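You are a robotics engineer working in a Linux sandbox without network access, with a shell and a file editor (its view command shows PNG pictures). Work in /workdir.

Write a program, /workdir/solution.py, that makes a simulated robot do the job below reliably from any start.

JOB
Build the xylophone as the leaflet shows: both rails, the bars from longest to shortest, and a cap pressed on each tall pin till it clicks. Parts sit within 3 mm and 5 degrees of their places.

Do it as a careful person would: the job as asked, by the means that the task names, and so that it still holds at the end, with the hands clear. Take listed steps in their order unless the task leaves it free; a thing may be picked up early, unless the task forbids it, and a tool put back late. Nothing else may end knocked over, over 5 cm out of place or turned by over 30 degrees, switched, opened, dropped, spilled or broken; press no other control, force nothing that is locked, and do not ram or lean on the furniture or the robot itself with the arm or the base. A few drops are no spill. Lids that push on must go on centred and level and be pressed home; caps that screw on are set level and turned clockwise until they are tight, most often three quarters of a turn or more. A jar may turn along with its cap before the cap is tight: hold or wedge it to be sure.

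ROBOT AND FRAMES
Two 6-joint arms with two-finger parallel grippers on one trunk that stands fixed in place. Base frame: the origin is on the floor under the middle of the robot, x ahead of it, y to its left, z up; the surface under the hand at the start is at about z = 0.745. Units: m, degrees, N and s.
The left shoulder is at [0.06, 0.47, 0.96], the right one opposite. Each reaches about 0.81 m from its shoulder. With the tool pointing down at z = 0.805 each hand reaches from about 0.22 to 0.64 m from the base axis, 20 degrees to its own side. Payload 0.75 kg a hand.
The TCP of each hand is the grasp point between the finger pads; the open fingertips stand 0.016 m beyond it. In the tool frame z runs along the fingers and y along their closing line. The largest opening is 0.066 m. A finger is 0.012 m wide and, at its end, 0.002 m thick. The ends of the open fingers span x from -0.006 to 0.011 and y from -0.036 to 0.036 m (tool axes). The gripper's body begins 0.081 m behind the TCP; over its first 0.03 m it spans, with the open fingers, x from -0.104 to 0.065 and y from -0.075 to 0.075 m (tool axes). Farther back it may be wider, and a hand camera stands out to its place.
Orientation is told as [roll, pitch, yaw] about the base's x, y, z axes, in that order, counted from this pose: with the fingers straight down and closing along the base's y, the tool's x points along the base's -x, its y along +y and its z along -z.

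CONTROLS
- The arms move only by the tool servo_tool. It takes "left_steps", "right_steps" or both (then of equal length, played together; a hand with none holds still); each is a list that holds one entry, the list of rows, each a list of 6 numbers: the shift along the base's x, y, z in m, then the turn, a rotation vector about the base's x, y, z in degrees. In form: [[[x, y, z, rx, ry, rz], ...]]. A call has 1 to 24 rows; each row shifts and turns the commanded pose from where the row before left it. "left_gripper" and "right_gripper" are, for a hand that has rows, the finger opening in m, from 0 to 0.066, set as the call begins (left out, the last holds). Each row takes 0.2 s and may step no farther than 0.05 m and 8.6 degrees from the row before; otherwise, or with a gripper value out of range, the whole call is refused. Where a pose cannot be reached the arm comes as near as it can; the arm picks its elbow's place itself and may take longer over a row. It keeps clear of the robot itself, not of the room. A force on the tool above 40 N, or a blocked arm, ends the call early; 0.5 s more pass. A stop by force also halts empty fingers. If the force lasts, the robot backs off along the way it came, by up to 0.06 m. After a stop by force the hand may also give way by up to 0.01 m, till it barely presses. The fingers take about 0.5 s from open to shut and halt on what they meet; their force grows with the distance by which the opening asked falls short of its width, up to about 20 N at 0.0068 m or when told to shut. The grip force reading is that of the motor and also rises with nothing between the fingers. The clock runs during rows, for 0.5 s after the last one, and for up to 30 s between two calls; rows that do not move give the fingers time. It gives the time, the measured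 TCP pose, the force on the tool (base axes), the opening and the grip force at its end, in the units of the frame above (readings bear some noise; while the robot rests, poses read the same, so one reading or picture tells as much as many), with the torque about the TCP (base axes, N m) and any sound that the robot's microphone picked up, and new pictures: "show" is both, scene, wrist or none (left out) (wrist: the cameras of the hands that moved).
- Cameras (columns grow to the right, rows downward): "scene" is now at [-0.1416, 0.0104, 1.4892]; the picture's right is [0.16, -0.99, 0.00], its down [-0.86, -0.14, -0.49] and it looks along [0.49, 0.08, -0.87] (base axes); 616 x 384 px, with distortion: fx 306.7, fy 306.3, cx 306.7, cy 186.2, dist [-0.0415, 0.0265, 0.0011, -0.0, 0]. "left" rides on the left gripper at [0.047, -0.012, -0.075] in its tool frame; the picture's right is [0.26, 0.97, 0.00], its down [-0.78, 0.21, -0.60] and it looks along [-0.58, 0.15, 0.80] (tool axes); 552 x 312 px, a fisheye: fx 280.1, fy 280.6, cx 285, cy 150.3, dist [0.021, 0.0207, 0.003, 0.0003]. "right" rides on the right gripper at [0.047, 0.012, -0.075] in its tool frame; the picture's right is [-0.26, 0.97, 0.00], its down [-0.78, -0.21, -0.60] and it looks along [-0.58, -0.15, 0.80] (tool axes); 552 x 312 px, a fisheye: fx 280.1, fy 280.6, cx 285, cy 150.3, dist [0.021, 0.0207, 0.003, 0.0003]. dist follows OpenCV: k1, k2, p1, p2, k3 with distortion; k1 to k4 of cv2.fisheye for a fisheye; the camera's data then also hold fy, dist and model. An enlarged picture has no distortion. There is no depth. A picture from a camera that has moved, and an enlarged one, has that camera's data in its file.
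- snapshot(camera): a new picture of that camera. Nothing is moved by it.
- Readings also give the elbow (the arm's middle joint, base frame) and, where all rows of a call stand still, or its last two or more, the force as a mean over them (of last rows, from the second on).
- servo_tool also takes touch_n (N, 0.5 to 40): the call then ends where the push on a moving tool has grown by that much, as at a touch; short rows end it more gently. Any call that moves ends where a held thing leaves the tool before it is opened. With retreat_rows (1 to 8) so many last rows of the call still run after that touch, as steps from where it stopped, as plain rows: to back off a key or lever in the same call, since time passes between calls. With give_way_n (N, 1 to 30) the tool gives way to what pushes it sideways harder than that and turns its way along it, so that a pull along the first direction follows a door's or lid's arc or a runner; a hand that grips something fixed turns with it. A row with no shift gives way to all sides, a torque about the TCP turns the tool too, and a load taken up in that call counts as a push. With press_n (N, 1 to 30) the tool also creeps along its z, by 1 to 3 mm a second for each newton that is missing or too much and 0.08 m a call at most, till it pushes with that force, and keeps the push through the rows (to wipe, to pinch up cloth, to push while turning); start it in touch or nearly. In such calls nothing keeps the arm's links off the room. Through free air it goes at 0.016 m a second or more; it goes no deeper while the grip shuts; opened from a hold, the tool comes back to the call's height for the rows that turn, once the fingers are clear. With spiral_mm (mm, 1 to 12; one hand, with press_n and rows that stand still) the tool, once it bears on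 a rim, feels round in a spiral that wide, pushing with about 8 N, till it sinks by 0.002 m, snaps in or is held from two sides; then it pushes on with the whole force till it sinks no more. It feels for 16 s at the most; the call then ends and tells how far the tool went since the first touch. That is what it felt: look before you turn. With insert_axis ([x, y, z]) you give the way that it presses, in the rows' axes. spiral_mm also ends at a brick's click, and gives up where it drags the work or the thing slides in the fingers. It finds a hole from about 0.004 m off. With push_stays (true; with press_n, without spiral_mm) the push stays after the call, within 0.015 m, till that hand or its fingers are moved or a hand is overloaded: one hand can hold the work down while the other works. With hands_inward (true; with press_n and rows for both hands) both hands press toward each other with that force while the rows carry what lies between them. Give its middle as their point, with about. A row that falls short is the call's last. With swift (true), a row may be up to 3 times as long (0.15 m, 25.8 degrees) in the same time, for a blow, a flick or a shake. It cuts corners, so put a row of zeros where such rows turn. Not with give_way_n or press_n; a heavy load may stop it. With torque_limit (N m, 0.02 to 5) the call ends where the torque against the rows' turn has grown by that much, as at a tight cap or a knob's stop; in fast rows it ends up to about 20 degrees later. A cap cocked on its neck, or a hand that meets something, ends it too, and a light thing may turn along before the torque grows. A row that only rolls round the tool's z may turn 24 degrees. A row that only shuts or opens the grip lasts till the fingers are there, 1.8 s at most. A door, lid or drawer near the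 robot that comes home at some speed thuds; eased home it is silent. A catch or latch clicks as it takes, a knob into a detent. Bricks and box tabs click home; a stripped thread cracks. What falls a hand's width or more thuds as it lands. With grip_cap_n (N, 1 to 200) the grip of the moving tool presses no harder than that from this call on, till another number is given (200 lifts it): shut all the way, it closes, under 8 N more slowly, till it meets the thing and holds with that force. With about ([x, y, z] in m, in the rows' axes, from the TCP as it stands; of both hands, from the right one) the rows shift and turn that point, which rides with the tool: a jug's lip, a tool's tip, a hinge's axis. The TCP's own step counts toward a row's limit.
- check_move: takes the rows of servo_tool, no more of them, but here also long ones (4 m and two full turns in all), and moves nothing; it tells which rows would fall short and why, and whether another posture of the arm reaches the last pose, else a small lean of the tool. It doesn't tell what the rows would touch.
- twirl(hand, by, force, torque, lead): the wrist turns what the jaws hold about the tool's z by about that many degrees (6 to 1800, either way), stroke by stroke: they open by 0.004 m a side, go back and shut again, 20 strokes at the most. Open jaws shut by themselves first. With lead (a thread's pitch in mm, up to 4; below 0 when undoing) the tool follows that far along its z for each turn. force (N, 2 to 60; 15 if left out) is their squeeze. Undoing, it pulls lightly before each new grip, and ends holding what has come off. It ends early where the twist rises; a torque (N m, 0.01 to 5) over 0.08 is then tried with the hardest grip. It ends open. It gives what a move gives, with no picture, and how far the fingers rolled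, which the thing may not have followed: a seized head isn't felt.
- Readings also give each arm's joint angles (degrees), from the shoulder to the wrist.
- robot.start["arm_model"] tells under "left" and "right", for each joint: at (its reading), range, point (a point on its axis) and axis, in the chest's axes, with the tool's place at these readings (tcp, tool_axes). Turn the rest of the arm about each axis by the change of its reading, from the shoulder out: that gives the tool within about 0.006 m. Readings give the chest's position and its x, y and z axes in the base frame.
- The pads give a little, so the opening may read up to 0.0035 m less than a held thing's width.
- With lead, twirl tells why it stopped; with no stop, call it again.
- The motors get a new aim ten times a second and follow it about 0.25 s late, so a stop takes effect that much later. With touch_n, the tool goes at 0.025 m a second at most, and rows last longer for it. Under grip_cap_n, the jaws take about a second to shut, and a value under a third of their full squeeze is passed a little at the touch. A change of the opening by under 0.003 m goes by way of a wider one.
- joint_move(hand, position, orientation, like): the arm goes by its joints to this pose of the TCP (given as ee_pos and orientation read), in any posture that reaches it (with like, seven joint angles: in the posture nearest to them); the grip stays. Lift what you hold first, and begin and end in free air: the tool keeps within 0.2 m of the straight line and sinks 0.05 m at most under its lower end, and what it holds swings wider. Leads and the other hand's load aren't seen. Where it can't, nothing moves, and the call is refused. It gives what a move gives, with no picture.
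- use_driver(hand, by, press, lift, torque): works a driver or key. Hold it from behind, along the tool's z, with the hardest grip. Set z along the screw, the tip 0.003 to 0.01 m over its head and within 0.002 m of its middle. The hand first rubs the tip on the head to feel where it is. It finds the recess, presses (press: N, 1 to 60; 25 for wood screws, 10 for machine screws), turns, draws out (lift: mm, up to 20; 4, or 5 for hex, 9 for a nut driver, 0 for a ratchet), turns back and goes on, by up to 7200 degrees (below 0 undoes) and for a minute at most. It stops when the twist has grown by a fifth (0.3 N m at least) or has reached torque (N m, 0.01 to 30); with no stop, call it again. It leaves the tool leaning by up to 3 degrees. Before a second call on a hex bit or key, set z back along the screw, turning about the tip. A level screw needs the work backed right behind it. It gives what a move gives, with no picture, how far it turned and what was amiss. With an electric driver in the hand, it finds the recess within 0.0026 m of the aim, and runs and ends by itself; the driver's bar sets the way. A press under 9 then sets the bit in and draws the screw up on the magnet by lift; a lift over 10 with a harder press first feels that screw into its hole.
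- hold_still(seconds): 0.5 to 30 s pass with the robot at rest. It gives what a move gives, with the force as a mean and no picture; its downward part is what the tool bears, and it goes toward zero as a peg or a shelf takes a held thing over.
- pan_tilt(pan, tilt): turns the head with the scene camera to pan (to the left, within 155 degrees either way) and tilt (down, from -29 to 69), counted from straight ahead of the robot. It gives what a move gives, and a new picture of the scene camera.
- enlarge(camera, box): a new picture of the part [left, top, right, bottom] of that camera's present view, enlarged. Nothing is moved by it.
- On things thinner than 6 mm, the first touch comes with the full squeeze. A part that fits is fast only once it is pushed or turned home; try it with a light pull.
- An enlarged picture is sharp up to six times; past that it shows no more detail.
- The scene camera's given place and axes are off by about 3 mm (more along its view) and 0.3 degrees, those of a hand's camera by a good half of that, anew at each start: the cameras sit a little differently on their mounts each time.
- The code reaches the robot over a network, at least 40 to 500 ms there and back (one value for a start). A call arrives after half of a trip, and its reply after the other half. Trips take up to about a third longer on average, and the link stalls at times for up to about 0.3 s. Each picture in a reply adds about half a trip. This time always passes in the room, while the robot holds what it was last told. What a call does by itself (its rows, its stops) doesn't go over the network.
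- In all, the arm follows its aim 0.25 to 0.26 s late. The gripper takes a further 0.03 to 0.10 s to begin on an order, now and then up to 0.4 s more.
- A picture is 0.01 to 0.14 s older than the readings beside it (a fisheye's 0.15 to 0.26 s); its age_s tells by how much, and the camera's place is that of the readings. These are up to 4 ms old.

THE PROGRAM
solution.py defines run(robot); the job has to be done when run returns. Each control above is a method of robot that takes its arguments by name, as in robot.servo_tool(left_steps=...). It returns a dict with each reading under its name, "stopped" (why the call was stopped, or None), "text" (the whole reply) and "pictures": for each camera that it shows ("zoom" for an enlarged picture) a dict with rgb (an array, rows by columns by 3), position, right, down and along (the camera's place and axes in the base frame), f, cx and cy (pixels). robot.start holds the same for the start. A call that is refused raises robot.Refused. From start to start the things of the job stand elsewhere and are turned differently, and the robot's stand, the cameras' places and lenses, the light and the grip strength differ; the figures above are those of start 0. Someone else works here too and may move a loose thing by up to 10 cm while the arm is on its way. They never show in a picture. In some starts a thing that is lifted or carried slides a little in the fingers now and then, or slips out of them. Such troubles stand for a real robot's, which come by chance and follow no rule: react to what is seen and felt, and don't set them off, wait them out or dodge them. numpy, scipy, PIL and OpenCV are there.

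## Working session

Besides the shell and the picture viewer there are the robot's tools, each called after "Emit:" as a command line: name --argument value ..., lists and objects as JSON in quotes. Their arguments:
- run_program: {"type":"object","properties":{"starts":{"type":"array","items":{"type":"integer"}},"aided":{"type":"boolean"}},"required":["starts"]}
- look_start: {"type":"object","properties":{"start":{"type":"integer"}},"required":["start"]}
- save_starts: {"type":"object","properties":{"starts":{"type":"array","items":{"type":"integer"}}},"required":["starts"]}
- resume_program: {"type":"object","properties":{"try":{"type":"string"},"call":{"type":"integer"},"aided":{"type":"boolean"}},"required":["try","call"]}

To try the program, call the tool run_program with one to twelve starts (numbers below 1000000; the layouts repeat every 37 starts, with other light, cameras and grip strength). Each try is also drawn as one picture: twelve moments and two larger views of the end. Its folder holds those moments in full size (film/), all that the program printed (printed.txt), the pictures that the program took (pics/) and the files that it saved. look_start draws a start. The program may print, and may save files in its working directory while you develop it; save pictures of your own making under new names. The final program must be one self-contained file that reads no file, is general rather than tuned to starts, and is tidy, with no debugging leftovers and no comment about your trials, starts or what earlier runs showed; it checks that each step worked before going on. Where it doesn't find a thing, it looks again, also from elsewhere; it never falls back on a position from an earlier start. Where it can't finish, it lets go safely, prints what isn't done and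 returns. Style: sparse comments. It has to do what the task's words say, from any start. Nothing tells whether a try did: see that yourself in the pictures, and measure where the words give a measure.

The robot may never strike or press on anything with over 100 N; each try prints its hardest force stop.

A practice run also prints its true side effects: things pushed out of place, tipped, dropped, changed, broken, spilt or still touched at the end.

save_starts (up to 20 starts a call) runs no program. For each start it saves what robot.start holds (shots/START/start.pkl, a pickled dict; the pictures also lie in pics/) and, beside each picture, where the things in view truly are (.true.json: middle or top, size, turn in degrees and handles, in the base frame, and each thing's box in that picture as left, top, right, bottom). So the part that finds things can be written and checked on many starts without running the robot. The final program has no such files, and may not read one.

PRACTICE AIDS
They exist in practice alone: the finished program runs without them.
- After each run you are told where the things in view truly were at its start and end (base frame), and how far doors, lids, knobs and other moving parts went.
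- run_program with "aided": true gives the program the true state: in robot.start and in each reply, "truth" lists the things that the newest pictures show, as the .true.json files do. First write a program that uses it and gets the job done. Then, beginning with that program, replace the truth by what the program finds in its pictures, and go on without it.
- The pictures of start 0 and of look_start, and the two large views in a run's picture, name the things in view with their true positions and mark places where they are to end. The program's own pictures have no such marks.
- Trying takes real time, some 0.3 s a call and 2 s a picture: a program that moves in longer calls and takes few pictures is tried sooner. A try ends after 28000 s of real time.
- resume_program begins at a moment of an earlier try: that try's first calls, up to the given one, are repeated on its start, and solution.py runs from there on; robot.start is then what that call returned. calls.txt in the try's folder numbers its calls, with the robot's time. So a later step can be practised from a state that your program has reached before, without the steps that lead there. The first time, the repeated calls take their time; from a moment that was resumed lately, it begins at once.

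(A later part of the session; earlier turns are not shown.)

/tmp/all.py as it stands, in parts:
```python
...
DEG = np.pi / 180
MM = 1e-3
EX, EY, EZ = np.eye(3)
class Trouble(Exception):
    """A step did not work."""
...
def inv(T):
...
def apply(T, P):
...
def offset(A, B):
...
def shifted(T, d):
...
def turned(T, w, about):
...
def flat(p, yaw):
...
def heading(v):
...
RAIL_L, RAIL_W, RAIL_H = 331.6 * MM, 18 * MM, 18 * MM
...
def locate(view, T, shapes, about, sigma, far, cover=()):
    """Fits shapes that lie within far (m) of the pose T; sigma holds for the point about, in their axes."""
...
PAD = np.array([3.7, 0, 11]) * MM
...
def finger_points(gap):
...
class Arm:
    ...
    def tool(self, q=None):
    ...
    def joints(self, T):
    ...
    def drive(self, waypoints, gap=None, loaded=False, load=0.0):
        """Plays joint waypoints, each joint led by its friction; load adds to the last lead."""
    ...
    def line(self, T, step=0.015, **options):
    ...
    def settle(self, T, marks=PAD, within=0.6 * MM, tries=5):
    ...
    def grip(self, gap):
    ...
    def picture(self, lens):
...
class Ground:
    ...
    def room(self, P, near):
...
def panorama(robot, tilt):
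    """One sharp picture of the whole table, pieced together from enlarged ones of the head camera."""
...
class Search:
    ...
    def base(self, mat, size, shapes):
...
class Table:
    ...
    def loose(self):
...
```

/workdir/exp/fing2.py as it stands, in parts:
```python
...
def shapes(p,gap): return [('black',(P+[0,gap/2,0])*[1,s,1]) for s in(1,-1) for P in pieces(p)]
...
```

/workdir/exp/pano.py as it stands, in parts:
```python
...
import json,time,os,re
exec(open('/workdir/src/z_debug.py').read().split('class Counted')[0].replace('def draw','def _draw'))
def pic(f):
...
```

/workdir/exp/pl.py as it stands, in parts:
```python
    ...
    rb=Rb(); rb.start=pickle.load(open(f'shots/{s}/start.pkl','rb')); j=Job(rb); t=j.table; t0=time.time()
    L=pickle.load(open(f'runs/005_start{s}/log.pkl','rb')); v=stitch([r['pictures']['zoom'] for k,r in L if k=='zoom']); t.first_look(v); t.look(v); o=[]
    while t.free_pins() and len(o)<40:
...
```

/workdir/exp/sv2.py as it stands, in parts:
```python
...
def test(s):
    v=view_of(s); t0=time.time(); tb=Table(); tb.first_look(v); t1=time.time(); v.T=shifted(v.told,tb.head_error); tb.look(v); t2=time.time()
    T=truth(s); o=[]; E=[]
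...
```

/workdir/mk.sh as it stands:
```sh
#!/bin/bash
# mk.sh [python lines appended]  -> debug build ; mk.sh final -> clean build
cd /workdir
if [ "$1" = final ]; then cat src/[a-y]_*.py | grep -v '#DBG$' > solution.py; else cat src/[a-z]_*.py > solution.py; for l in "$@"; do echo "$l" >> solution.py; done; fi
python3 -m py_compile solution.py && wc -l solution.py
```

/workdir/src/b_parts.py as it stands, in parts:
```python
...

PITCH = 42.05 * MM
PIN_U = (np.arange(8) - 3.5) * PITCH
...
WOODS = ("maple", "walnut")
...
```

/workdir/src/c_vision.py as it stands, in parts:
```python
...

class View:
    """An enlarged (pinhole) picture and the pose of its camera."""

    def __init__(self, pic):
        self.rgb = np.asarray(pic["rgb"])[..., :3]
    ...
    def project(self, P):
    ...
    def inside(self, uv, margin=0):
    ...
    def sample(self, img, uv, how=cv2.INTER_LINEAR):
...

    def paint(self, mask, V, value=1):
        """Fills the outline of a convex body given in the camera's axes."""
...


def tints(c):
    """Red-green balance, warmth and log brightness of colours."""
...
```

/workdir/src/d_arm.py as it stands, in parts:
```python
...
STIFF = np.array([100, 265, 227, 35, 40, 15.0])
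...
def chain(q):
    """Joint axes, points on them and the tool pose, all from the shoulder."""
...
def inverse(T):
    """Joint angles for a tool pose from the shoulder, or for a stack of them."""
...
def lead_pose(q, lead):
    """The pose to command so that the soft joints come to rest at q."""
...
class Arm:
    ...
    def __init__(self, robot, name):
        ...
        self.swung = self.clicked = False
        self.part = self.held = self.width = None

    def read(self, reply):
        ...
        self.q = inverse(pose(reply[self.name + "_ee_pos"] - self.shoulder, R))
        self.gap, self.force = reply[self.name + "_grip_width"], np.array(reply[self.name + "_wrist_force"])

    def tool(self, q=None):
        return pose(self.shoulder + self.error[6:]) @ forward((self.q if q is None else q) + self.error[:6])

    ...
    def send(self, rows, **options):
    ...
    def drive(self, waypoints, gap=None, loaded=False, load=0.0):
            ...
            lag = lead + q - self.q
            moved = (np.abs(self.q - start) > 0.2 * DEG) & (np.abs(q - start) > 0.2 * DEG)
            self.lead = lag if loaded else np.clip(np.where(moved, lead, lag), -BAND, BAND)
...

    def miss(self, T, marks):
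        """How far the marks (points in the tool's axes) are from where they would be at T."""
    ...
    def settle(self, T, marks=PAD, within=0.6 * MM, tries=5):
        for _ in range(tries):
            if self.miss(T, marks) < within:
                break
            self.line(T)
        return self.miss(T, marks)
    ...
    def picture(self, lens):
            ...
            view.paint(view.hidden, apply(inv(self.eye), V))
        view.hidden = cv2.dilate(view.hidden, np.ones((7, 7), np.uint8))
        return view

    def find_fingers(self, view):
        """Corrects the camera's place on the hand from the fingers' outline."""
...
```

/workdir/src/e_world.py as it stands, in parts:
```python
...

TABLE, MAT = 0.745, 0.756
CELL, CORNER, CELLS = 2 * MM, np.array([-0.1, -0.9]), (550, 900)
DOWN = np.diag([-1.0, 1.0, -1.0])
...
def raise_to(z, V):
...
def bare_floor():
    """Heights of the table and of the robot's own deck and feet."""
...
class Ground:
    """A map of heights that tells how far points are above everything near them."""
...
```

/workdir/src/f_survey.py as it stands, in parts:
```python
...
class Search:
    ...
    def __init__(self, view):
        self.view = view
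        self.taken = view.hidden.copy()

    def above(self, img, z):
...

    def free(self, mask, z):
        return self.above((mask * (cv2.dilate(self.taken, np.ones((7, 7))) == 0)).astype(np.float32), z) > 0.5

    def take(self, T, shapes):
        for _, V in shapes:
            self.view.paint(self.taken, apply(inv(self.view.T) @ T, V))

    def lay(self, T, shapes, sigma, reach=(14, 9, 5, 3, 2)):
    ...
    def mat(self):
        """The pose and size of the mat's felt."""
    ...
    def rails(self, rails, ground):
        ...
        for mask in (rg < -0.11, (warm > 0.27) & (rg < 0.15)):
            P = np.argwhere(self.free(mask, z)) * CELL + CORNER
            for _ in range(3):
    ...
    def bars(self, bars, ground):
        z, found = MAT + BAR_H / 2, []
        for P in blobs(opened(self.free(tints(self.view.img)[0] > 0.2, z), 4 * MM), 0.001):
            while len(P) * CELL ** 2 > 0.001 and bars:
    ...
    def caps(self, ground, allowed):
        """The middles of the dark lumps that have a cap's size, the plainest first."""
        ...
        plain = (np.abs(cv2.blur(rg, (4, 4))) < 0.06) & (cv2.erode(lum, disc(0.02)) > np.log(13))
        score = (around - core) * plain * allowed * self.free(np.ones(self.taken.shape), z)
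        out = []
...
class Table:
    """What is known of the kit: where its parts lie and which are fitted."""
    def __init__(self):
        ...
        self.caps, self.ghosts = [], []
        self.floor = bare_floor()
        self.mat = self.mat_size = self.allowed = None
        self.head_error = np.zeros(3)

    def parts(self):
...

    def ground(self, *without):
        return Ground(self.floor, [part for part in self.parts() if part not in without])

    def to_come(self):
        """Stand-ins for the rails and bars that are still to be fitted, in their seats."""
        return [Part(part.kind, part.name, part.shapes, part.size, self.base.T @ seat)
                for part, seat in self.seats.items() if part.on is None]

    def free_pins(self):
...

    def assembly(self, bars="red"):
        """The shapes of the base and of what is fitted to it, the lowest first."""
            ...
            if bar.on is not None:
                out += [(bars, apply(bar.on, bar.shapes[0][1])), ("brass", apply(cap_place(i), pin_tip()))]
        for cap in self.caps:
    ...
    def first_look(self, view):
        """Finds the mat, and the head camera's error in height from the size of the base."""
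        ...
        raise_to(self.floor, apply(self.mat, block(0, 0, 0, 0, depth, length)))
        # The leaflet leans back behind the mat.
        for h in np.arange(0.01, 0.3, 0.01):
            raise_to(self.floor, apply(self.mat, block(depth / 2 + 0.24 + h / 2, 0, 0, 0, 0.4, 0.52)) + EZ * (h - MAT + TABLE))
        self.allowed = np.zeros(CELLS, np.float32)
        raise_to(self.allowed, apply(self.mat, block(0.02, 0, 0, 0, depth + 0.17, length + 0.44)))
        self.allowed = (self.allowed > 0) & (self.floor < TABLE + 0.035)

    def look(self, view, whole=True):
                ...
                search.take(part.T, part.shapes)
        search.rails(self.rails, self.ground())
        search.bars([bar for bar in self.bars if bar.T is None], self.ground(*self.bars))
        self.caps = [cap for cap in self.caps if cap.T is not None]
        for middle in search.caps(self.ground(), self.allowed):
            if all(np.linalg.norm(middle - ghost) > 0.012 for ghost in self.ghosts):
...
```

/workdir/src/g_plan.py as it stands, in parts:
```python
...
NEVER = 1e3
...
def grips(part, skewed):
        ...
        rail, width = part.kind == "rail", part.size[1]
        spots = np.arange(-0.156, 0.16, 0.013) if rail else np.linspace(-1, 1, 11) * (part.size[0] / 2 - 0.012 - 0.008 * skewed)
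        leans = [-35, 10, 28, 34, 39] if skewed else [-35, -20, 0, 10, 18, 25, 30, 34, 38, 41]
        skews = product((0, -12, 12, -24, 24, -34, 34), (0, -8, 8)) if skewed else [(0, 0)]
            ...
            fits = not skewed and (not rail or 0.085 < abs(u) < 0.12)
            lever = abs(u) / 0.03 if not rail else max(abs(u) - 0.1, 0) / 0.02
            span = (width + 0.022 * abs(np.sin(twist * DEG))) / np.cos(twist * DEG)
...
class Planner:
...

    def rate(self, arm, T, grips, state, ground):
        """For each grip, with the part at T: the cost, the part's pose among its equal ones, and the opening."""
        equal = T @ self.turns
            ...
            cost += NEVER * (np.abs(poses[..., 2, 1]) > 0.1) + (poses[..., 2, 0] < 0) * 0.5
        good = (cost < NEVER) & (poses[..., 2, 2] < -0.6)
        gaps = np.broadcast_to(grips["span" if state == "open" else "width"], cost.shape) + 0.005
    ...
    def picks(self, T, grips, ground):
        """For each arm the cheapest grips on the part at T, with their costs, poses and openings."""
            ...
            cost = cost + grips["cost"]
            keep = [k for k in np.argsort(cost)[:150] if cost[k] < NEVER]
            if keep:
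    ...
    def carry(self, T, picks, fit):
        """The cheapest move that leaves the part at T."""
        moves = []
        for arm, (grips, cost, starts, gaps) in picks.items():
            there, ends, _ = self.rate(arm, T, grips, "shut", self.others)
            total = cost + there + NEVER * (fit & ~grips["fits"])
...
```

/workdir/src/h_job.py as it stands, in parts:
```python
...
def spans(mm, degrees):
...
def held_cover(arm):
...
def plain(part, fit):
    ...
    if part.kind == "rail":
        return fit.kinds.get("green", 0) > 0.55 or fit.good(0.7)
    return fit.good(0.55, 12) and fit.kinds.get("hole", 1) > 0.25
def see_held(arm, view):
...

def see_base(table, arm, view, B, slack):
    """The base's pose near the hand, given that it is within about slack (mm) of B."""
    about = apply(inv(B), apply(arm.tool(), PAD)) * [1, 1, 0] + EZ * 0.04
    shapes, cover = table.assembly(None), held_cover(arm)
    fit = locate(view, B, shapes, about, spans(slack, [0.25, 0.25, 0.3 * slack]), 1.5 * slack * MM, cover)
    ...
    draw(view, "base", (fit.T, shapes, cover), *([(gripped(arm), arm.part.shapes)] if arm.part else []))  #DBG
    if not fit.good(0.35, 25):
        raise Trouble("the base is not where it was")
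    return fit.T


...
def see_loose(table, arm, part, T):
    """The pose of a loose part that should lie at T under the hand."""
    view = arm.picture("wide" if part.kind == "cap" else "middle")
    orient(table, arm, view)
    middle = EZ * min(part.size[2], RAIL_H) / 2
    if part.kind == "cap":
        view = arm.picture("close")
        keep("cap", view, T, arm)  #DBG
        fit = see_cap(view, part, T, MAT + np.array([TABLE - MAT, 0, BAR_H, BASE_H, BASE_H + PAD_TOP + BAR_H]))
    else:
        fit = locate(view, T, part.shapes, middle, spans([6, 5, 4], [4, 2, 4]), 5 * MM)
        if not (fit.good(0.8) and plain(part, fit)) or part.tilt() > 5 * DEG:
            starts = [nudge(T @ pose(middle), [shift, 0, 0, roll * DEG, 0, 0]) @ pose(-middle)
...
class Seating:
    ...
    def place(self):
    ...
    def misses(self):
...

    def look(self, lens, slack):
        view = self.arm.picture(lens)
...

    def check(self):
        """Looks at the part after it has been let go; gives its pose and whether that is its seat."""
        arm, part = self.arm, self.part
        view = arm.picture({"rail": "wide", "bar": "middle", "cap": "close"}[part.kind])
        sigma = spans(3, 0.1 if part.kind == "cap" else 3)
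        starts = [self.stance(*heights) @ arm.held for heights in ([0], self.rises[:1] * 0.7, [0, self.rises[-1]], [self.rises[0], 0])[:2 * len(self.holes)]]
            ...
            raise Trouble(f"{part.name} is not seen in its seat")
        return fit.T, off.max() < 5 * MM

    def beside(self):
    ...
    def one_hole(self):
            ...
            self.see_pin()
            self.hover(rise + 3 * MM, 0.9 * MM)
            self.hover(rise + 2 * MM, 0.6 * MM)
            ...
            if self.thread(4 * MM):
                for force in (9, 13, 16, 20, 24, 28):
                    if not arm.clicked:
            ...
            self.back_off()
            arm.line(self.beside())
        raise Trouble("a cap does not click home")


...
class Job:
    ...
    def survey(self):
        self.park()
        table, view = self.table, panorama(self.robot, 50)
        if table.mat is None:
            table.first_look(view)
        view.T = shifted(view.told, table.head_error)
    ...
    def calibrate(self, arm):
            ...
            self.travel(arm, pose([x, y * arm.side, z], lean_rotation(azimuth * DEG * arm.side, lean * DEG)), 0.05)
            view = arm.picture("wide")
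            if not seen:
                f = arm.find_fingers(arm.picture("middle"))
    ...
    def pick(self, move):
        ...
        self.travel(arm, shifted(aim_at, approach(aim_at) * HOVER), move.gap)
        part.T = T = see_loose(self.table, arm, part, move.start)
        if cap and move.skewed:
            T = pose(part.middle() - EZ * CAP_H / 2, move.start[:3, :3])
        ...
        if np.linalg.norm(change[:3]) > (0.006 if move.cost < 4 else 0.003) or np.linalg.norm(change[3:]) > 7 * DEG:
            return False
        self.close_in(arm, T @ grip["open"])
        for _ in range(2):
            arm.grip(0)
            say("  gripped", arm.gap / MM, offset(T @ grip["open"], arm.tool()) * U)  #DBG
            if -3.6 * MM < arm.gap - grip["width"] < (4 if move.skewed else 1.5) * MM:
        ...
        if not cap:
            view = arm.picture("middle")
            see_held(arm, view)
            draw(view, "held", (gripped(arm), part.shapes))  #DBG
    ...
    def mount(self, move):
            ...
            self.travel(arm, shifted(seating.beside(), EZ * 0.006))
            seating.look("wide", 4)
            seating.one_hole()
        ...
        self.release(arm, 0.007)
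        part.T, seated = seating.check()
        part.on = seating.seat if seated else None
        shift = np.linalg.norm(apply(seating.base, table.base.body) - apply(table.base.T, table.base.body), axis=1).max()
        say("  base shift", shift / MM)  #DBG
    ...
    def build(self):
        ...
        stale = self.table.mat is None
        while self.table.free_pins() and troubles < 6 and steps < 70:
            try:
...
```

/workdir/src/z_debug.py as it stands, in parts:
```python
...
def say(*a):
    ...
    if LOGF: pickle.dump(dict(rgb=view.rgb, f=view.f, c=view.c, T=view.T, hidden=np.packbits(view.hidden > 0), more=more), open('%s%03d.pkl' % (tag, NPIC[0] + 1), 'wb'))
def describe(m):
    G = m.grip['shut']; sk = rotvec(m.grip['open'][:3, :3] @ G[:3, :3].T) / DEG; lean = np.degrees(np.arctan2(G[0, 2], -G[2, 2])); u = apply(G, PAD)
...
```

View /tmp/m.png

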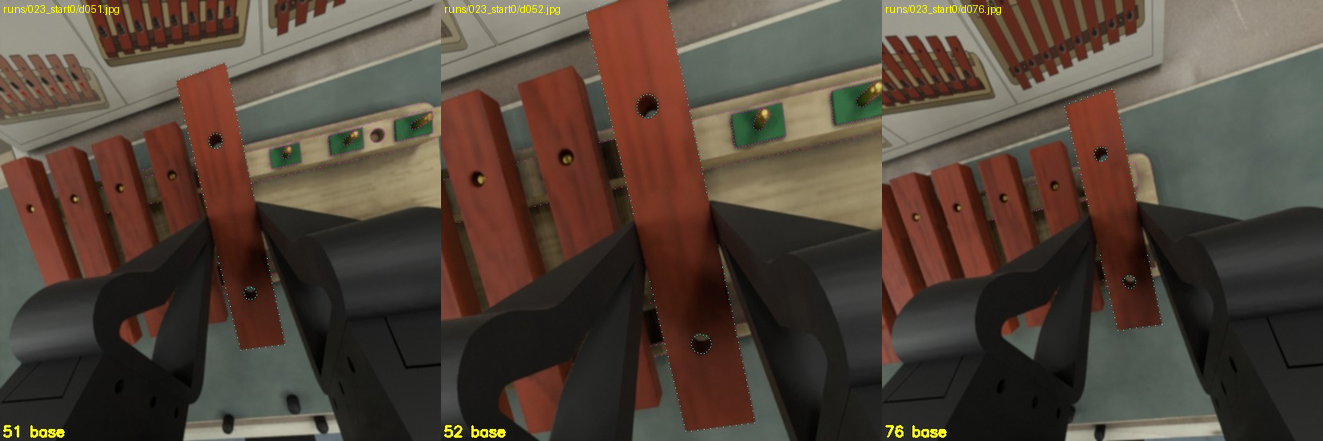

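```bash
cd /workdir && python3 - <<'E'
import re
def sub(f, a, b, n=1):
    s = open(f).read(); assert s.count(a) >= 1, (f, a); open(f, 'w').write(s.replace(a, b) if n == 0 else s.replace(a, b, n))
# colour balance
sub('src/c_vision.py', '''class View:
    """An enlarged (pinhole) picture and the pose of its camera."""

    def __init__(self, pic):''', '''FELT = np.array([0.957, 1.052, 0.991])


class View:
    """An enlarged (pinhole) picture and the pose of its camera."""

    def __init__(self, pic):''')
sub('src/c_vision.py', '''    def paint(self, mask, V, value=1):''', '''    def balance(self, gain=None):
        """Takes out the camera's colour cast; without a gain, it is found from the mat's felt."""
        if gain is None:
            x, y = np.meshgrid(np.linspace(0.33, 0.6, 50), np.linspace(-0.35, 0.35, 120))
            uv = self.project(np.dstack([x, y, np.full_like(x, MAT)]))
            colours = self.sample(self.img, uv)[self.inside(uv) & (self.sample(self.hidden, uv, cv2.INTER_NEAREST) == 0)]
            rg = tints(colours)[0]
            usual = np.median(colours[rg <= np.percentile(rg, 40)], 0) + 1e-3
            gain = np.clip(FELT * usual.mean() / usual, 0.8, 1.25).astype(np.float32)
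        self.img *= gain
        return gain

    def paint(self, mask, V, value=1):''')
sub('src/e_world.py', 'TABLE, MAT = 0.745, 0.756\n', '')
sub('src/b_parts.py', 'PITCH = 42.05', 'TABLE, MAT = 0.745, 0.756\nPITCH = 42.05')
# arm
sub('src/d_arm.py', '''        self.part = self.held = self.width = None
''', '''        self.part = self.held = self.width = self.gain = None
''')
sub('src/d_arm.py', '''np.array(reply[self.name + "_wrist_force"])
''', '''np.array(reply[self.name + "_wrist_force"])
        axes, points, T = chain(self.q)
        self.strain = -(np.cross(axes, T[:3, 3] - points) @ self.force + axes @ reply[self.name + "_ft_torque"]) / STIFF
''')
sub('src/d_arm.py', '''            moved = (np.abs''', '''            trace("drive", self, lag, loaded, done)  #DBG
            moved = (np.abs''')
sub('src/d_arm.py', '''    def miss(self, T, marks):''', '''    def feel(self):
        """Presses down lightly and feels round for the hole."""
        self.send([np.zeros(6)] * 2, press_n=6, spiral_mm=5, insert_axis=[0, 0, -1])
        trace("feel", self, self.q - inverse(lead_pose(self.q, 0)), True, True)  #DBG
        self.lead = self.q - inverse(lead_pose(self.q, 0))

    def miss(self, T, marks):''')
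sub('src/d_arm.py', '''            if self.miss(T, marks) < within:
                break
''', '''            if self.miss(T, marks) < within or np.linalg.norm(self.force) > 20:
                break
''')
sub('src/d_arm.py', '''np.ones((7, 7), np.uint8))
        return view
''', '''np.ones((7, 7), np.uint8))
        self.gain = view.balance(self.gain)
        return view
''')
sub('src/z_debug.py', 'def describe(m):', '''def trace(tag, arm, lag, loaded, done):
    if LOGF: open('lead.txt', 'a').write(' '.join([tag, arm.name, str(CALLS[0]), str(int(loaded)), str(int(done))] + ['%.3f' % v for v in np.r_[lag / DEG, arm.strain / DEG, arm.q / DEG, arm.force]]) + '\\n')
def describe(m):''')
# survey
sub('src/f_survey.py', '''        self.view = view
        self.taken = view.hidden.copy()
''', '''        self.view, self.known = view, []
''')
sub('src/f_survey.py', '''    def free(self, mask, z):
        return self.above((mask * (cv2.dilate(self.taken, np.ones((7, 7))) == 0)).astype(np.float32), z) > 0.5

    def take(self, T, shapes):
        for _, V in shapes:
            self.view.paint(self.taken, apply(inv(self.view.T) @ T, V))
''', '''    def free(self, mask, z, kinds=None):
        """The mask from above, without the known things (of those kinds)."""
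        taken = self.view.hidden.copy()
        for kind, V in self.known:
            if kinds is None or kind in kinds:
                self.view.paint(taken, V)
        return self.above((mask * (cv2.dilate(taken, np.ones((7, 7))) == 0)).astype(np.float32), z) > 0.5

    def take(self, T, shapes):
        self.known += moved(inv(self.view.T) @ T, shapes)
''')
sub('src/f_survey.py', 'self.free(mask, z)) * CELL', 'self.free(mask, z, ("green", "brass", "dowel", *WOODS))) * CELL')
sub('src/f_survey.py', 'self.free(tints(self.view.img)[0] > 0.2, z)', 'self.free(tints(self.view.img)[0] > 0.18, z, ["red"])')
sub('src/f_survey.py', 'np.ones(self.taken.shape), z)', '1, z)')
sub('src/f_survey.py', '''        self.floor = bare_floor()
        self.mat = self.mat_size = self.allowed = None
''', '''        self.floor = bare_floor()
        self.mat = self.mat_size = self.allowed = self.bounds = self.gain = None
''')
sub('src/f_survey.py', '''    def ground(self, *without):
        return Ground(self.floor, [part for part in self.parts() if part not in without])
''', '''    def ground(self, *without):
        """What the hands have to keep clear of."""
        return Ground(self.floor if self.bounds is None else self.bounds, [part for part in self.parts() if part not in without])

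    def supports(self):
        """What a loose part may lie on."""
        return Ground(self.floor, self.parts())
''')
sub('src/f_survey.py', '''    def assembly(self, bars="red"):''', '''    def assembly(self):''')
sub('src/f_survey.py', '''[(bars, apply(bar.on, bar.shapes[0][1])), ''', '''[*moved(bar.on, bar.shapes[:1]), ''')
sub('src/f_survey.py', '''        # The leaflet leans back behind the mat.
        for h in np.arange(0.01, 0.3, 0.01):
            raise_to(self.floor, ''', '''        # The leaflet leans back behind the mat.
        self.bounds = self.floor.copy()
        for h in np.arange(0.01, 0.3, 0.01):
            raise_to(self.bounds, ''')
sub('src/f_survey.py', '(self.floor < TABLE + 0.035)', '(self.bounds < TABLE + 0.035)')
sub('src/f_survey.py', '''        search.rails(self.rails, self.ground())
        search.bars([bar for bar in self.bars if bar.T is None], self.ground(*self.bars))
''', '''        search.rails(self.rails, self.supports())
        search.bars([bar for bar in self.bars if bar.T is None], self.supports())
''')
sub('src/f_survey.py', 'search.caps(self.ground(), self.allowed)', 'search.caps(self.supports(), self.allowed)')
sub('exp/sv2.py', 'tb=Table(); tb.first_look(v)', 'tb=Table(); v.balance(); tb.first_look(v)')
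E
timeout 570 python3 exp/sv2.py
```

```text
0 caps 8 t 1.0 16.3 
1 caps 8 t 1.1 13.0 
2 caps 8 t 1.1 23.4 fifth [3.4 -0.6 0.0] t0/0 | seventh [4.9 -0.5 -0.5] t6/7 | shortest [2.5 -0.8 0.4] t12/12
3 caps 8 t 0.9 18.4 fifth [2.7 -2.1 -0.0] t0/0
4 caps 9 t 1.1 13.9 
5 caps 8 t 0.9 18.7 
6 caps 10 t 0.7 18.2 base [4.7 0.3 0.6] t0/0 | shortest [2.2 -1.3 -2.8] t38/36
8 caps 8 t 0.8 13.8 second [2.8 1.3 -1.2] t16/15 | shortest [2.1 -0.8 -3.3] t30/27
9 caps 8 t 1.1 17.6 seventh [3.4 -0.7 -0.6] t9/10
11 caps 8 t 0.9 13.2 base [9.0 0.9 0.6] t0/0
12 caps 8 t 1.1 11.5 
13 caps 8 t 1.0 13.2 longest [-2.8 0.8 -0.1] t0/0 | third [1.7 2.8 -4.1] t1/0 | fourth [-2.5 -0.2 -0.1] t0/0 | fifth [2.7 1.6 0.0] t0/0 | shortest [3.3 -0.5 -0.0] t0/0
14 caps 9 t 1.0 17.2 
15 caps 8 t 1.1 9.9 
16 caps 8 t 1.1 20.4 
17 caps 9 t 1.1 15.6 
18 caps 8 t 0.8 10.2 base [-6.4 0.9 0.6] t0/0
19 caps 8 t 0.9 14.3 
39 caps 8 t 1.1 22.0 
44 caps 8 t 0.8 19.9 base [-4.4 -0.3 0.6] t0/0 | shortest [-1.0 0.9 3.4] t34/35
47 caps 8 t 1.0 15.5 
```

```bash
cd /workdir && cat > /tmp/ed.py <<'E'
def sub(f, a, b):
    f = '/workdir/src/' + f
    s = open(f).read(); assert s.count(a) == 1, (f, s.count(a), a); open(f, 'w').write(s.replace(a, b))
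def between(f, a, b, new):
    f = '/workdir/src/' + f
    s = open(f).read(); i = s.index(a); j = s.index(b, i) if b else len(s); open(f, 'w').write(s[:i] + new + s[j:])
E
cp /tmp/ed.py exp/ed.py; python3 - <<'E'
exec(open('/workdir/exp/ed.py').read())
sub('h_job.py', 'fit.kinds.get("green", 0) > 0.55 or fit.good(0.7)', '(fit.kinds.get("green", 0) > 0.45 and fit.good(0.45)) or fit.good(0.7)')
sub('h_job.py', 'table.assembly(None)', 'table.assembly()')
sub('h_job.py', '''    if not fit.good(0.35, 25):
        raise Trouble("the base is not where it was")
    return fit.T
''', '''    if fit.good(0.5, 25) or (slack > 8 and fit.good(0.35, 25)):
        return fit.T
    if slack > 8:
        raise Trouble("the base is not where it was")
    return see_base(table, arm, view, B, 2.5 * slack)
''')
sub('h_job.py', '''    middle = EZ * min(part.size[2], RAIL_H) / 2
    if part.kind == "cap":''', '''    middle = EZ * min(part.size[2], RAIL_H) / 2
    for other in table.loose():
        about = np.clip(apply(inv(other.T), apply(arm.tool(), PAD)), other.body.min(0), other.body.max(0))
        if other is not part and other.kind != "cap" and np.linalg.norm((apply(other.T, about) - apply(arm.tool(), PAD))[:2]) < 0.06:
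            fit = locate(view, other.T, other.shapes, about, spans([4, 4, 1], [2, 0.5, 1.5]), 7 * MM)
            say("  near", other.name, fit.share, fit.count, offset(other.T, fit.T) * U)  #DBG
            other.T = fit.T if fit.good(0.7, 40) else other.T
    if part.kind == "cap":''')
between('h_job.py', '    def look(self, lens, slack):', '    def check(self):', '''    def look(self, slack):
        view = self.arm.picture("wide")
        if self.part.kind != "cap":
            see_held(self.arm, view)
        self.base = see_base(self.table, self.arm, view, self.base, slack)
        say("  misses", self.misses().ravel() / MM)  #DBG

    def hover(self, height, within):
        arm = self.arm
        e = arm.settle(self.stance(height), apply(arm.held, self.holes[:1]), within, tries=3)
        say("  hover", e / MM, self.misses().ravel() / MM)  #DBG

    def threaded(self):
        """Which holes are over their pins."""
        return self.misses()[:, 2] < self.rises - 3 * MM

    def thread(self):
        """Lowers the first hole over its pin, feeling for it if need be. Gives how far (mm) the base may have moved."""
        self.arm.line(self.stance(self.rises[0] - 7 * MM), step=2 * MM, loaded=True)
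        say("  thread", self.misses().ravel() / MM)  #DBG
        if self.threaded()[0]:
            return 2
        self.arm.feel()
        say("  felt", self.misses().ravel() / MM, self.arm.force)  #DBG
        if self.threaded()[0]:
            self.base = shifted(self.base, self.place()[:3, :3] @ self.misses()[0] * [1, 1, 0])
        return 5

    def sway(self, reach):
        """Swings the second hole to and fro about the first while tipping it down."""
        arm, high = self.arm, self.misses()[:, 2]
        pivot, length = apply(self.place(), self.holes[0]), 2 * abs(self.holes[0, 0])
        swings = np.interp(np.arange(14), [0, 3, 9, 12], [0, 1, -1, 0]) if reach else np.zeros(5)
        ends = np.array([3 * MM, self.rises[1] - (11 if reach else 7) * MM])
        heights = np.linspace(high - 2 * MM, np.minimum(ends, high), len(swings))
        path = [turned(self.stance(*h), EZ * t * reach / length, pivot) for t, h in zip(swings, heights)]
        arm.drive([arm.joints(P) for P in path], loaded=True)
        say("  sway", reach / MM, self.misses().ravel() / MM)  #DBG

    def back_off(self):
        for extra in np.array([6, 14, 24]) * MM:
            if self.misses()[:, 2].min() < self.rises[0] + 2 * MM:
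                self.arm.line(self.stance(self.rises[0] + extra), step=4 * MM, loaded=True)
        self.arm.drive([self.arm.q])

    def lower(self):
        """With the first hole threaded, gets the second onto its pin and the part down."""
        reaches, pushes = [2.5 * MM, 4 * MM, 5.5 * MM], 0
        while self.threaded()[0] and self.misses()[:, 2].max() > 3 * MM and pushes < 2:
            if self.threaded()[1]:
                self.arm.line(self.stance(-pushes * 2 * MM), step=2.5 * MM, loaded=True)
                pushes += 1
            elif self.misses()[1, 2] > self.rises[1] + 1.5 * MM and len(reaches) == 3:
                self.sway(0)
                reaches.append(reaches[-1])
            elif reaches:
                self.sway(reaches.pop(0))
            else:
                break
            self.look(2)
        return np.all(self.misses()[:, 2] < self.rises - 5 * MM)

    def two_holes(self):
        for _ in range(4):
            self.hover(self.rises[0] + 6 * MM, 1.5 * MM)
            self.look(2)
            self.hover(self.rises[0] + 4 * MM, 0.9 * MM)
            self.look(self.thread())
            if self.lower():
                return
            self.back_off()
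        raise Trouble(f"{self.part.name} does not go onto its pins")

''')
sub('h_job.py', '''arm.picture({"rail": "wide", "bar": "middle", "cap": "close"}[part.kind])
''', '''arm.picture("close" if part.kind == "cap" else "wide")
        if part.kind != "cap":
            self.base = see_base(self.table, arm, view, self.base, 2, [apply(inv(view.T) @ self.place(), part.shapes[0][1])])
''')
sub('h_job.py', 'def see_base(table, arm, view, B, slack):', 'def see_base(table, arm, view, B, slack, cover=()):')
sub('h_job.py', 'table.assembly(), held_cover(arm)', 'table.assembly(), cover or held_cover(arm)')
sub('h_job.py', 'B, 2.5 * slack)', 'B, 2.5 * slack, cover)')
sub('h_job.py', '''        return fit.T, off.max() < 5 * MM
''', '''        part.T = fit.T
        if off.max() < 5 * MM:
            near = inv(self.base) @ fit.T
            part.on = flat([*near[:2, 3], self.seat[2, 3]], heading(near[:3, 0])) if part.kind == "bar" else self.seat
''')
sub('h_job.py', '''"""Looks at the part after it has been let go; gives its pose and whether that is its seat."""''', '''"""Looks at the part after it has been let go; it counts as fitted if it lies in its seat."""''')
between('h_job.py', '            self.hover(rise + 3 * MM, 0.9 * MM)', '                for force in', '''            self.hover(rise + 4 * MM, 0.9 * MM)
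            self.hover(rise + 3 * MM, 0.7 * MM)
            arm.clicked = False
            slack = self.thread()
            if self.threaded()[0]:
''')
sub('h_job.py', '''            arm.line(self.beside())
''', '''            arm.line(self.beside())
            self.look(slack)
''')
sub('h_job.py', '''        part.T, seated = seating.check()
        part.on = seating.seat if seated else None
''', '''        seating.check()
''')
s=open('/workdir/src/h_job.py').read().replace('seating.look("wide", 4)','seating.look(4)'); open('/workdir/src/h_job.py','w').write(s)
sub('h_job.py', '''        table, view = self.table, panorama(self.robot, 50)
''', '''        table, view = self.table, panorama(self.robot, 50)
        table.gain = view.balance(table.gain)
''')
sub('h_job.py', '''        part.T = T = see_loose(self.table, arm, part, move.start)
''', '''        room = self.table.ground(part).room(apply(aim_at, finger_points(move.gap)), 0.002)
        part.T = T = see_loose(self.table, arm, part, move.start)
''')
sub('h_job.py', '''            return False
        self.close_in(arm, T @ grip["open"])
''', '''            return False
        if self.table.ground(part).room(apply(T @ grip["open"], finger_points(move.gap)), 0.002) < min(room, 0) - 5 * MM:
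            return False
        self.close_in(arm, T @ grip["open"])
''')
sub('h_job.py', 'view = arm.picture("wide" if part.kind == "cap" else "middle")', 'view = arm.picture("wide")')
sub('h_job.py', '''            view = arm.picture("middle")
            see_held''', '''            view = arm.picture("wide")
            see_held''')
sub('h_job.py', 'troubles < 6 and steps < 70', 'troubles < 10 and steps < 90')
# planner: bars are held at the hole that goes onto the tall pin
sub('g_plan.py', '''        spots = np.arange(-0.156, 0.16, 0.013) if rail else np.linspace(-1, 1, 11) * (part.size[0] / 2 - 0.012 - 0.008 * skewed)
''', '''        spots = np.arange(-0.156, 0.16, 0.013) if rail else np.arange(-5, 6) * min(0.069 * part.size[0], part.size[0] / 10 - 0.004)
        spots = np.r_[spots, np.array([-1, 1]) * (part.size[0] / 2 - 0.012 - 0.008 * skewed)]
''')
sub('g_plan.py', 'abs(u) / 0.03 if not rail', 'abs(u) / 0.1 if not rail')
sub('g_plan.py', '''    def rate(self, arm, T, grips, state, ground):
        """For each grip, with the part at T: the cost, the part's pose among its equal ones, and the opening."""''', '''    def rate(self, arm, T, grips, state, ground, pin=None):
        """For each grip, with the part at T: the cost, the part's pose among its equal ones, and the opening."""''')
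sub('g_plan.py', '''        good = (cost < NEVER)''', '''        if pin is not None:
            cost += np.linalg.norm((poses[..., :3, :3] @ PAD + poses[..., :3, 3] - pin)[..., :2], axis=-1) / 0.015
        good = (cost < NEVER)''')
sub('g_plan.py', '''        moves = []
        for arm, (grips, cost, starts, gaps) in picks.items():
            there, ends, _ = self.rate(arm, T, grips, "shut", self.others)''', '''        moves, pin = [], None
        if fit and self.part.kind == "bar":
            pin = min(apply(T, np.outer([-1, 1], EX) * 0.277 * self.part.size[0]), key=lambda p: apply(inv(self.table.base.T), p)[0])
        for arm, (grips, cost, starts, gaps) in picks.items():
            there, ends, _ = self.rate(arm, T, grips, "shut", self.others, pin)''')
sub('g_plan.py', 'np.argsort(cost)[:150]', 'np.argsort(cost)[:250]')
E
sed -i 's/t.first_look(v); t.look(v)/v.balance(); t.first_look(v); t.look(v)/' exp/pl.py; timeout 500 python3 exp/pl.py 0 9 6
```

```text
0 41s r | l | l | l | l | l | r | r | bar 7:right 0.668,-0.335,0.751 0.38,-0.02,90 u-45 z9 l28 c4 skew-0,8 | r | r | r | r | r | l | l | l | l | l
9 38s l | l | l | l | l | l | r | r | r | r | r | r | r | r | l | l | l | l
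6 58s r | l | l | l | l | l | r | r | bar 7:right 0.644,-0.315,0.750 0.37,0.01,90 u-46 z9 l39 c8 skew-12,-8 | r | bar 8:right 0.464,-0.398,0.750 0.37,0.01,90 u0 z11 l28 c6 skew0,-8 | r | r | r | r | a cap:right 0.281,-0.190,0.745 0.37,0.01,0 u-3 z10 l7 c6 | l | l | l | a cap:left 0.288,0.077,0.745 0.37,0.01,0 u-3 z10 l7 c6 | l | l
```

```bash
cd /workdir && ./mk.sh
```

```text
1967 solution.py
```

Emit:
run_program --starts '[5,9,12,14,18,19]'

```text
start 5: the program ran to its end; ended at 386 s after 257 calls; force stops 0; side effects: none; picture: runs/027_start5/film.png
truly, at the start (base frame, m): xylophone base middle [0.535, -0.02, 0.772], turned -90.0 degrees; walnut pin rail middle [0.365, -0.02, 0.776], turned -90.0 degrees; maple pin rail middle [0.418, -0.02, 0.771], turned -90.0 degrees; longest padauk bar middle [0.632, 0.372, 0.762], turned -78.0 degrees; second padauk bar middle [0.481, 0.276, 0.762], turned -90.0 degrees; third padauk bar middle [0.474, 0.407, 0.757], turned 14.0 degrees; fourth padauk bar middle [0.327, 0.248, 0.762], turned -94.0 degrees; fifth padauk bar middle [0.538, -0.305, 0.762], turned -90.0 degrees; sixth padauk bar middle [0.427, -0.332, 0.762], turned -176.0 degrees; seventh padauk bar middle [0.654, -0.337, 0.76], turned 136.0 degrees; shortest padauk bar middle [0.36, -0.44, 0.759], turned -141.0 degrees; pin cap middle [0.326, -0.069, 0.763], turned -138.0 degrees; pin cap middle [0.289, 0.039, 0.752], turned -94.0 degrees; pin cap middle [0.437, 0.332, 0.763], turned 159.0 degrees; pin cap middle [0.408, 0.279, 0.763], turned -50.0 degrees; pin cap middle [0.569, -0.405, 0.763], turned 69.0 degrees
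truly, at the end (base frame, m): xylophone base middle [0.537, -0.021, 0.772], turned -90.0 degrees; walnut pin rail middle [0.495, -0.021, 0.794], turned -87.0 degrees; maple pin rail middle [0.578, -0.022, 0.789], turned -93.0 degrees; longest padauk bar middle [0.537, 0.125, 0.8], turned 0.0 degrees; second padauk bar middle [0.428, 0.263, 0.769], turned -110.0 degrees; third padauk bar middle [0.474, 0.408, 0.757], turned 13.0 degrees; fourth padauk bar middle [0.327, 0.248, 0.762], turned -94.0 degrees; fifth padauk bar middle [0.538, -0.305, 0.762], turned -90.0 degrees; sixth padauk bar middle [0.427, -0.332, 0.762], turned -176.0 degrees; seventh padauk bar middle [0.654, -0.337, 0.76], turned 136.0 degrees; shortest padauk bar middle [0.36, -0.44, 0.759], turned -142.0 degrees; pin cap middle [0.326, -0.069, 0.763], turned -138.0 degrees; pin cap middle [0.289, 0.039, 0.752], turned -94.0 degrees; pin cap middle [0.437, 0.332, 0.763], turned 159.0 degrees; pin cap middle [0.408, 0.279, 0.763], turned -50.0 degrees; pin cap middle [0.663, -0.245, 0.752], turned -104.0 degrees

start 9: the program ran to its end; ended at 604 s after 300 calls; force stops 0; side effects: xy bar4 is still touched; picture: runs/027_start9/film.png
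truly, at the start (base frame, m): xylophone base middle [0.535, 0.03, 0.772], turned -90.0 degrees; walnut pin rail middle [0.325, 0.014, 0.776], turned 80.0 degrees; maple pin rail middle [0.418, 0.03, 0.771], turned -90.0 degrees; longest padauk bar middle [0.595, 0.33, 0.762], turned -90.0 degrees; second padauk bar middle [0.328, 0.398, 0.762], turned -88.0 degrees; third padauk bar middle [0.521, 0.371, 0.762], turned -79.0 degrees; fourth padauk bar middle [0.424, 0.319, 0.762], turned -90.0 degrees; fifth padauk bar middle [0.538, -0.255, 0.762], turned -90.0 degrees; sixth padauk bar middle [0.408, -0.402, 0.751], turned 174.0 degrees; seventh padauk bar middle [0.651, -0.278, 0.76], turned 134.0 degrees; shortest padauk bar middle [0.481, -0.244, 0.762], turned -90.0 degrees; pin cap middle [0.386, 0.138, 0.763], turned 2.0 degrees; pin cap middle [0.484, 0.24, 0.763], turned -4.0 degrees; pin cap middle [0.383, 0.412, 0.763], turned -20.0 degrees; pin cap middle [0.661, 0.287, 0.752], turned 61.0 degrees; pin cap middle [0.408, -0.345, 0.763], turned 62.0 degrees
truly, at the end (base frame, m): xylophone base middle [0.535, 0.03, 0.772], turned -90.0 degrees; walnut pin rail middle [0.493, 0.03, 0.794], turned 93.0 degrees; maple pin rail middle [0.576, 0.031, 0.789], turned -93.0 degrees; longest padauk bar middle [0.535, 0.177, 0.8], turned 1.0 degrees; second padauk bar middle [0.535, 0.136, 0.8], turned -180.0 degrees; third padauk bar middle [0.535, 0.093, 0.8], turned 0.0 degrees; fourth padauk bar middle [0.535, 0.051, 0.8], turned 0.0 degrees; fifth padauk bar middle [0.443, -0.062, 0.828], turned -172.0 degrees; sixth padauk bar middle [0.408, -0.402, 0.751], turned 174.0 degrees; seventh padauk bar middle [0.652, -0.278, 0.76], turned 134.0 degrees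; shortest padauk bar middle [0.481, -0.244, 0.762], turned -90.0 degrees; pin cap middle [0.386, 0.138, 0.763], turned 2.0 degrees; pin cap middle [0.484, 0.24, 0.763], turned -4.0 degrees; pin cap middle [0.383, 0.412, 0.763], turned -20.0 degrees; pin cap middle [0.661, 0.287, 0.752], turned 61.0 degrees; pin cap middle [0.408, -0.345, 0.763], turned 62.0 degrees
   self.let_go(arm)
    ~~~~~~~~~~~^^^^^
  File "solution.py", line 1838, in let_go
    self.put_down(move, look=False)
    ~~~~~~~~~~~~~^^^^^^^^^^^^^^^^^^
  File "solution.py", line 1770, in put_down
    self.travel(arm, shifted(move.end, EZ * 0.016) @ inv(arm.held))
    ~~~~~~~~~~~^^^^^^^^^^^^^^^^^^^^^^^^^^^^^^^^^^^^^^^^^^^^^^^^^^^^
  File "solution.py", line 1689, in travel
    self.drive_to(arm, T, gap)
    ~~~~~~~~~~~~~^^^^^^^^^^^^^
  File "solution.py", line 1679, in drive_to
    raise Trouble(f"the {arm.name} arm does not get there")
<run_path>.Trouble: the right arm does not get there

start 12: the program ran to its end; ended at 182 s after 141 calls; force stops 0; side effects: none; picture: runs/027_start12/film.png
truly, at the start (base frame, m): xylophone base middle [0.522, 0.011, 0.772], turned -91.0 degrees; walnut pin rail middle [0.352, 0.014, 0.776], turned -91.0 degrees; maple pin rail middle [0.405, 0.013, 0.771], turned -91.0 degrees; longest padauk bar middle [0.587, 0.31, 0.762], turned -91.0 degrees; second padauk bar middle [0.473, 0.308, 0.762], turned -91.0 degrees; third padauk bar middle [0.53, 0.304, 0.762], turned -91.0 degrees; fourth padauk bar middle [0.416, 0.302, 0.762], turned -91.0 degrees; fifth padauk bar middle [0.52, -0.274, 0.762], turned -91.0 degrees; sixth padauk bar middle [0.406, -0.268, 0.762], turned -91.0 degrees; seventh padauk bar middle [0.626, -0.27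, 0.761], turned 134.0 degrees; shortest padauk bar middle [0.462, -0.339, 0.762], turned 88.0 degrees; pin cap middle [0.296, 0.178, 0.763], turned -135.0 degrees; pin cap middle [0.562, 0.421, 0.752], turned -57.0 degrees; pin cap middle [0.313, 0.05, 0.763], turned -54.0 degrees; pin cap middle [0.33, 0.347, 0.763], turned -44.0 degrees; pin cap middle [0.46, -0.206, 0.763], turned -93.0 degrees
truly, at the end (base frame, m): xylophone base middle [0.522, 0.011, 0.772], turned -91.0 degrees; walnut pin rail middle [0.352, 0.014, 0.776], turned -91.0 degrees; maple pin rail middle [0.601, 0.002, 0.765], turned -94.0 degrees; longest padauk bar middle [0.587, 0.31, 0.762], turned -91.0 degrees; second padauk bar middle [0.473, 0.308, 0.762], turned -91.0 degrees; third padauk bar middle [0.53, 0.304, 0.762], turned -91.0 degrees; fourth padauk bar middle [0.416, 0.302, 0.762], turned -91.0 degrees; fifth padauk bar middle [0.52, -0.274, 0.762], turned -91.0 degrees; sixth padauk bar middle [0.406, -0.268, 0.762], turned -91.0 degrees; seventh padauk bar middle [0.626, -0.27, 0.761], turned 134.0 degrees; shortest padauk bar middle [0.463, -0.339, 0.762], turned 88.0 degrees; pin cap middle [0.296, 0.178, 0.763], turned -135.0 degrees; pin cap middle [0.562, 0.421, 0.752], turned -57.0 degrees; pin cap middle [0.313, 0.05, 0.763], turned -54.0 degrees; pin cap middle [0.33, 0.347, 0.763], turned -44.0 degrees; pin cap middle [0.46, -0.206, 0.763], turned -93.0 degrees

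start 14: the program ran to its end; ended at 1051 s after 652 calls; force stops 0; side effects: none; picture: runs/027_start14/film.png
truly, at the start (base frame, m): xylophone base middle [0.535, -0.02, 0.772], turned -90.0 degrees; walnut pin rail middle [0.365, -0.02, 0.776], turned -90.0 degrees; maple pin rail middle [0.418, -0.02, 0.771], turned -90.0 degrees; longest padauk bar middle [0.622, 0.311, 0.762], turned 103.0 degrees; second padauk bar middle [0.481, 0.276, 0.762], turned -90.0 degrees; third padauk bar middle [0.538, 0.273, 0.762], turned -90.0 degrees; fourth padauk bar middle [0.43, 0.317, 0.762], turned 82.0 degrees; fifth padauk bar middle [0.385, -0.438, 0.758], turned 11.0 degrees; sixth padauk bar middle [0.305, -0.305, 0.762], turned 76.0 degrees; seventh padauk bar middle [0.627, -0.327, 0.762], turned 38.0 degrees; shortest padauk bar middle [0.468, -0.335, 0.762], turned -117.0 degrees; pin cap middle [0.301, 0.14, 0.763], turned 123.0 degrees; pin cap middle [0.637, 0.199, 0.763], turned -70.0 degrees; pin cap middle [0.309, 0.375, 0.763], turned -180.0 degrees; pin cap middle [0.327, 0.175, 0.763], turned -101.0 degrees; pin cap middle [0.628, -0.242, 0.763], turned -171.0 degrees
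truly, at the end (base frame, m): xylophone base middle [0.535, -0.016, 0.772], turned -89.0 degrees; walnut pin rail middle [0.494, -0.016, 0.794], turned -87.0 degrees; maple pin rail middle [0.577, -0.016, 0.789], turned -92.0 degrees; longest padauk bar middle [0.533, 0.131, 0.8], turned 180.0 degrees; second padauk bar middle [0.533, 0.089, 0.8], turned 0.0 degrees; third padauk bar middle [0.534, 0.047, 0.8], turned 0.0 degrees; fourth padauk bar middle [0.534, 0.005, 0.8], turned 0.0 degrees; fifth padauk bar middle [0.535, -0.037, 0.8], turned -180.0 degrees; sixth padauk bar middle [0.535, -0.079, 0.8], turned 0.0 degrees; seventh padauk bar middle [0.536, -0.121, 0.8], turned 1.0 degrees; shortest padauk bar middle [0.536, -0.163, 0.8], turned 180.0 degrees; pin cap middle [0.485, 0.131, 0.813], turned 62.0 degrees; pin cap middle [0.49, 0.047, 0.813], turned -71.0 degrees; pin cap middle [0.488, 0.089, 0.813], turned 120.0 degrees; pin cap middle [0.492, 0.005, 0.813], turned -152.0 degrees; pin cap middle [0.5, -0.121, 0.813], turned -105.0 degrees

start 18: the program ran to its end; ended at 1133 s after 610 calls; force stops 0; side effects: none; picture: runs/027_start18/film.png
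truly, at the start (base frame, m): xylophone base middle [0.531, -0.032, 0.772], turned -88.0 degrees; walnut pin rail middle [0.361, -0.038, 0.776], turned -88.0 degrees; maple pin rail middle [0.414, -0.036, 0.771], turned -88.0 degrees; longest padauk bar middle [0.581, 0.27, 0.762], turned -88.0 degrees; second padauk bar middle [0.467, 0.262, 0.762], turned -88.0 degrees; third padauk bar middle [0.524, 0.261, 0.762], turned -88.0 degrees; fourth padauk bar middle [0.41, 0.253, 0.762], turned -88.0 degrees; fifth padauk bar middle [0.544, -0.317, 0.762], turned -88.0 degrees; sixth padauk bar middle [0.404, -0.415, 0.762], turned -12.0 degrees; seventh padauk bar middle [0.614, -0.349, 0.762], turned 115.0 degrees; shortest padauk bar middle [0.447, -0.287, 0.762], turned -152.0 degrees; pin cap middle [0.321, 0.101, 0.763], turned -98.0 degrees; pin cap middle [0.312, -0.046, 0.763], turned -87.0 degrees; pin cap middle [0.278, 0.17, 0.752], turned -45.0 degrees; pin cap middle [0.417, 0.408, 0.752], turned -5.0 degrees; pin cap middle [0.603, -0.242, 0.763], turned 72.0 degrees
truly, at the end (base frame, m): xylophone base middle [0.531, -0.031, 0.772], turned -88.0 degrees; walnut pin rail middle [0.489, -0.032, 0.794], turned -86.0 degrees; maple pin rail middle [0.573, -0.03, 0.789], turned -91.0 degrees; longest padauk bar middle [0.527, 0.115, 0.8], turned 1.0 degrees; second padauk bar middle [0.528, 0.074, 0.8], turned 1.0 degrees; third padauk bar middle [0.53, 0.032, 0.8], turned 1.0 degrees; fourth padauk bar middle [0.531, -0.01, 0.8], turned 2.0 degrees; fifth padauk bar middle [0.532, -0.052, 0.8], turned -178.0 degrees; sixth padauk bar middle [0.533, -0.094, 0.8], turned -179.0 degrees; seventh padauk bar middle [0.534, -0.136, 0.8], turned -179.0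 degrees; shortest padauk bar middle [0.536, -0.179, 0.8], turned 2.0 degrees; pin cap middle [0.485, 0.031, 0.813], turned -149.0 degrees; pin cap middle [0.491, -0.053, 0.813], turned -36.0 degrees; pin cap middle [0.481, 0.073, 0.813], turned -43.0 degrees; pin cap middle [0.478, 0.114, 0.813], turned -32.0 degrees; pin cap middle [0.501, -0.179, 0.813], turned 40.0 degrees

start 19: the program ran to its end; ended at 1219 s after 791 calls; force stops 0; side effects: none; picture: runs/027_start19/film.png
truly, at the start (base frame, m): xylophone base middle [0.536, -0.011, 0.772], turned -91.0 degrees; walnut pin rail middle [0.366, -0.009, 0.776], turned -91.0 degrees; maple pin rail middle [0.419, -0.009, 0.771], turned -91.0 degrees; longest padauk bar middle [0.601, 0.288, 0.762], turned -91.0 degrees; second padauk bar middle [0.487, 0.286, 0.762], turned -91.0 degrees; third padauk bar middle [0.55, 0.358, 0.762], turned -90.0 degrees; fourth padauk bar middle [0.332, 0.41, 0.76], turned -91.0 degrees; fifth padauk bar middle [0.535, -0.296, 0.762], turned -91.0 degrees; sixth padauk bar middle [0.36, -0.332, 0.762], turned -51.0 degrees; seventh padauk bar middle [0.592, -0.29, 0.762], turned -91.0 degrees; shortest padauk bar middle [0.478, -0.284, 0.762], turned -91.0 degrees; pin cap middle [0.315, 0.214, 0.763], turned -97.0 degrees; pin cap middle [0.388, 0.281, 0.763], turned -157.0 degrees; pin cap middle [0.314, 0.104, 0.763], turned -113.0 degrees; pin cap middle [0.413, 0.19, 0.763], turned -137.0 degrees; pin cap middle [0.579, -0.386, 0.763], turned 50.0 degrees
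truly, at the end (base frame, m): xylophone base middle [0.537, -0.01, 0.772], turned -90.0 degrees; walnut pin rail middle [0.496, -0.009, 0.794], turned -88.0 degrees; maple pin rail middle [0.578, -0.01, 0.789], turned -93.0 degrees; longest padauk bar middle [0.538, 0.137, 0.8], turned -1.0 degrees; second padauk bar middle [0.538, 0.095, 0.8], turned -1.0 degrees; third padauk bar middle [0.538, 0.054, 0.8], turned -1.0 degrees; fourth padauk bar middle [0.537, 0.011, 0.8], turned 179.0 degrees; fifth padauk bar middle [0.537, -0.03, 0.8], turned 179.0 degrees; sixth padauk bar middle [0.537, -0.072, 0.8], turned 179.0 degrees; seventh padauk bar middle [0.536, -0.114, 0.8], turned 179.0 degrees; shortest padauk bar middle [0.536, -0.157, 0.8], turned 179.0 degrees; pin cap middle [0.49, 0.138, 0.813], turned -148.0 degrees; pin cap middle [0.497, -0.03, 0.813], turned 109.0 degrees; pin cap middle [0.493, 0.054, 0.813], turned -164.0 degrees; pin cap middle [0.492, 0.096, 0.813], turned -138.0 degrees; pin cap middle [0.5, -0.114, 0.813], turned 9.0 degrees
```

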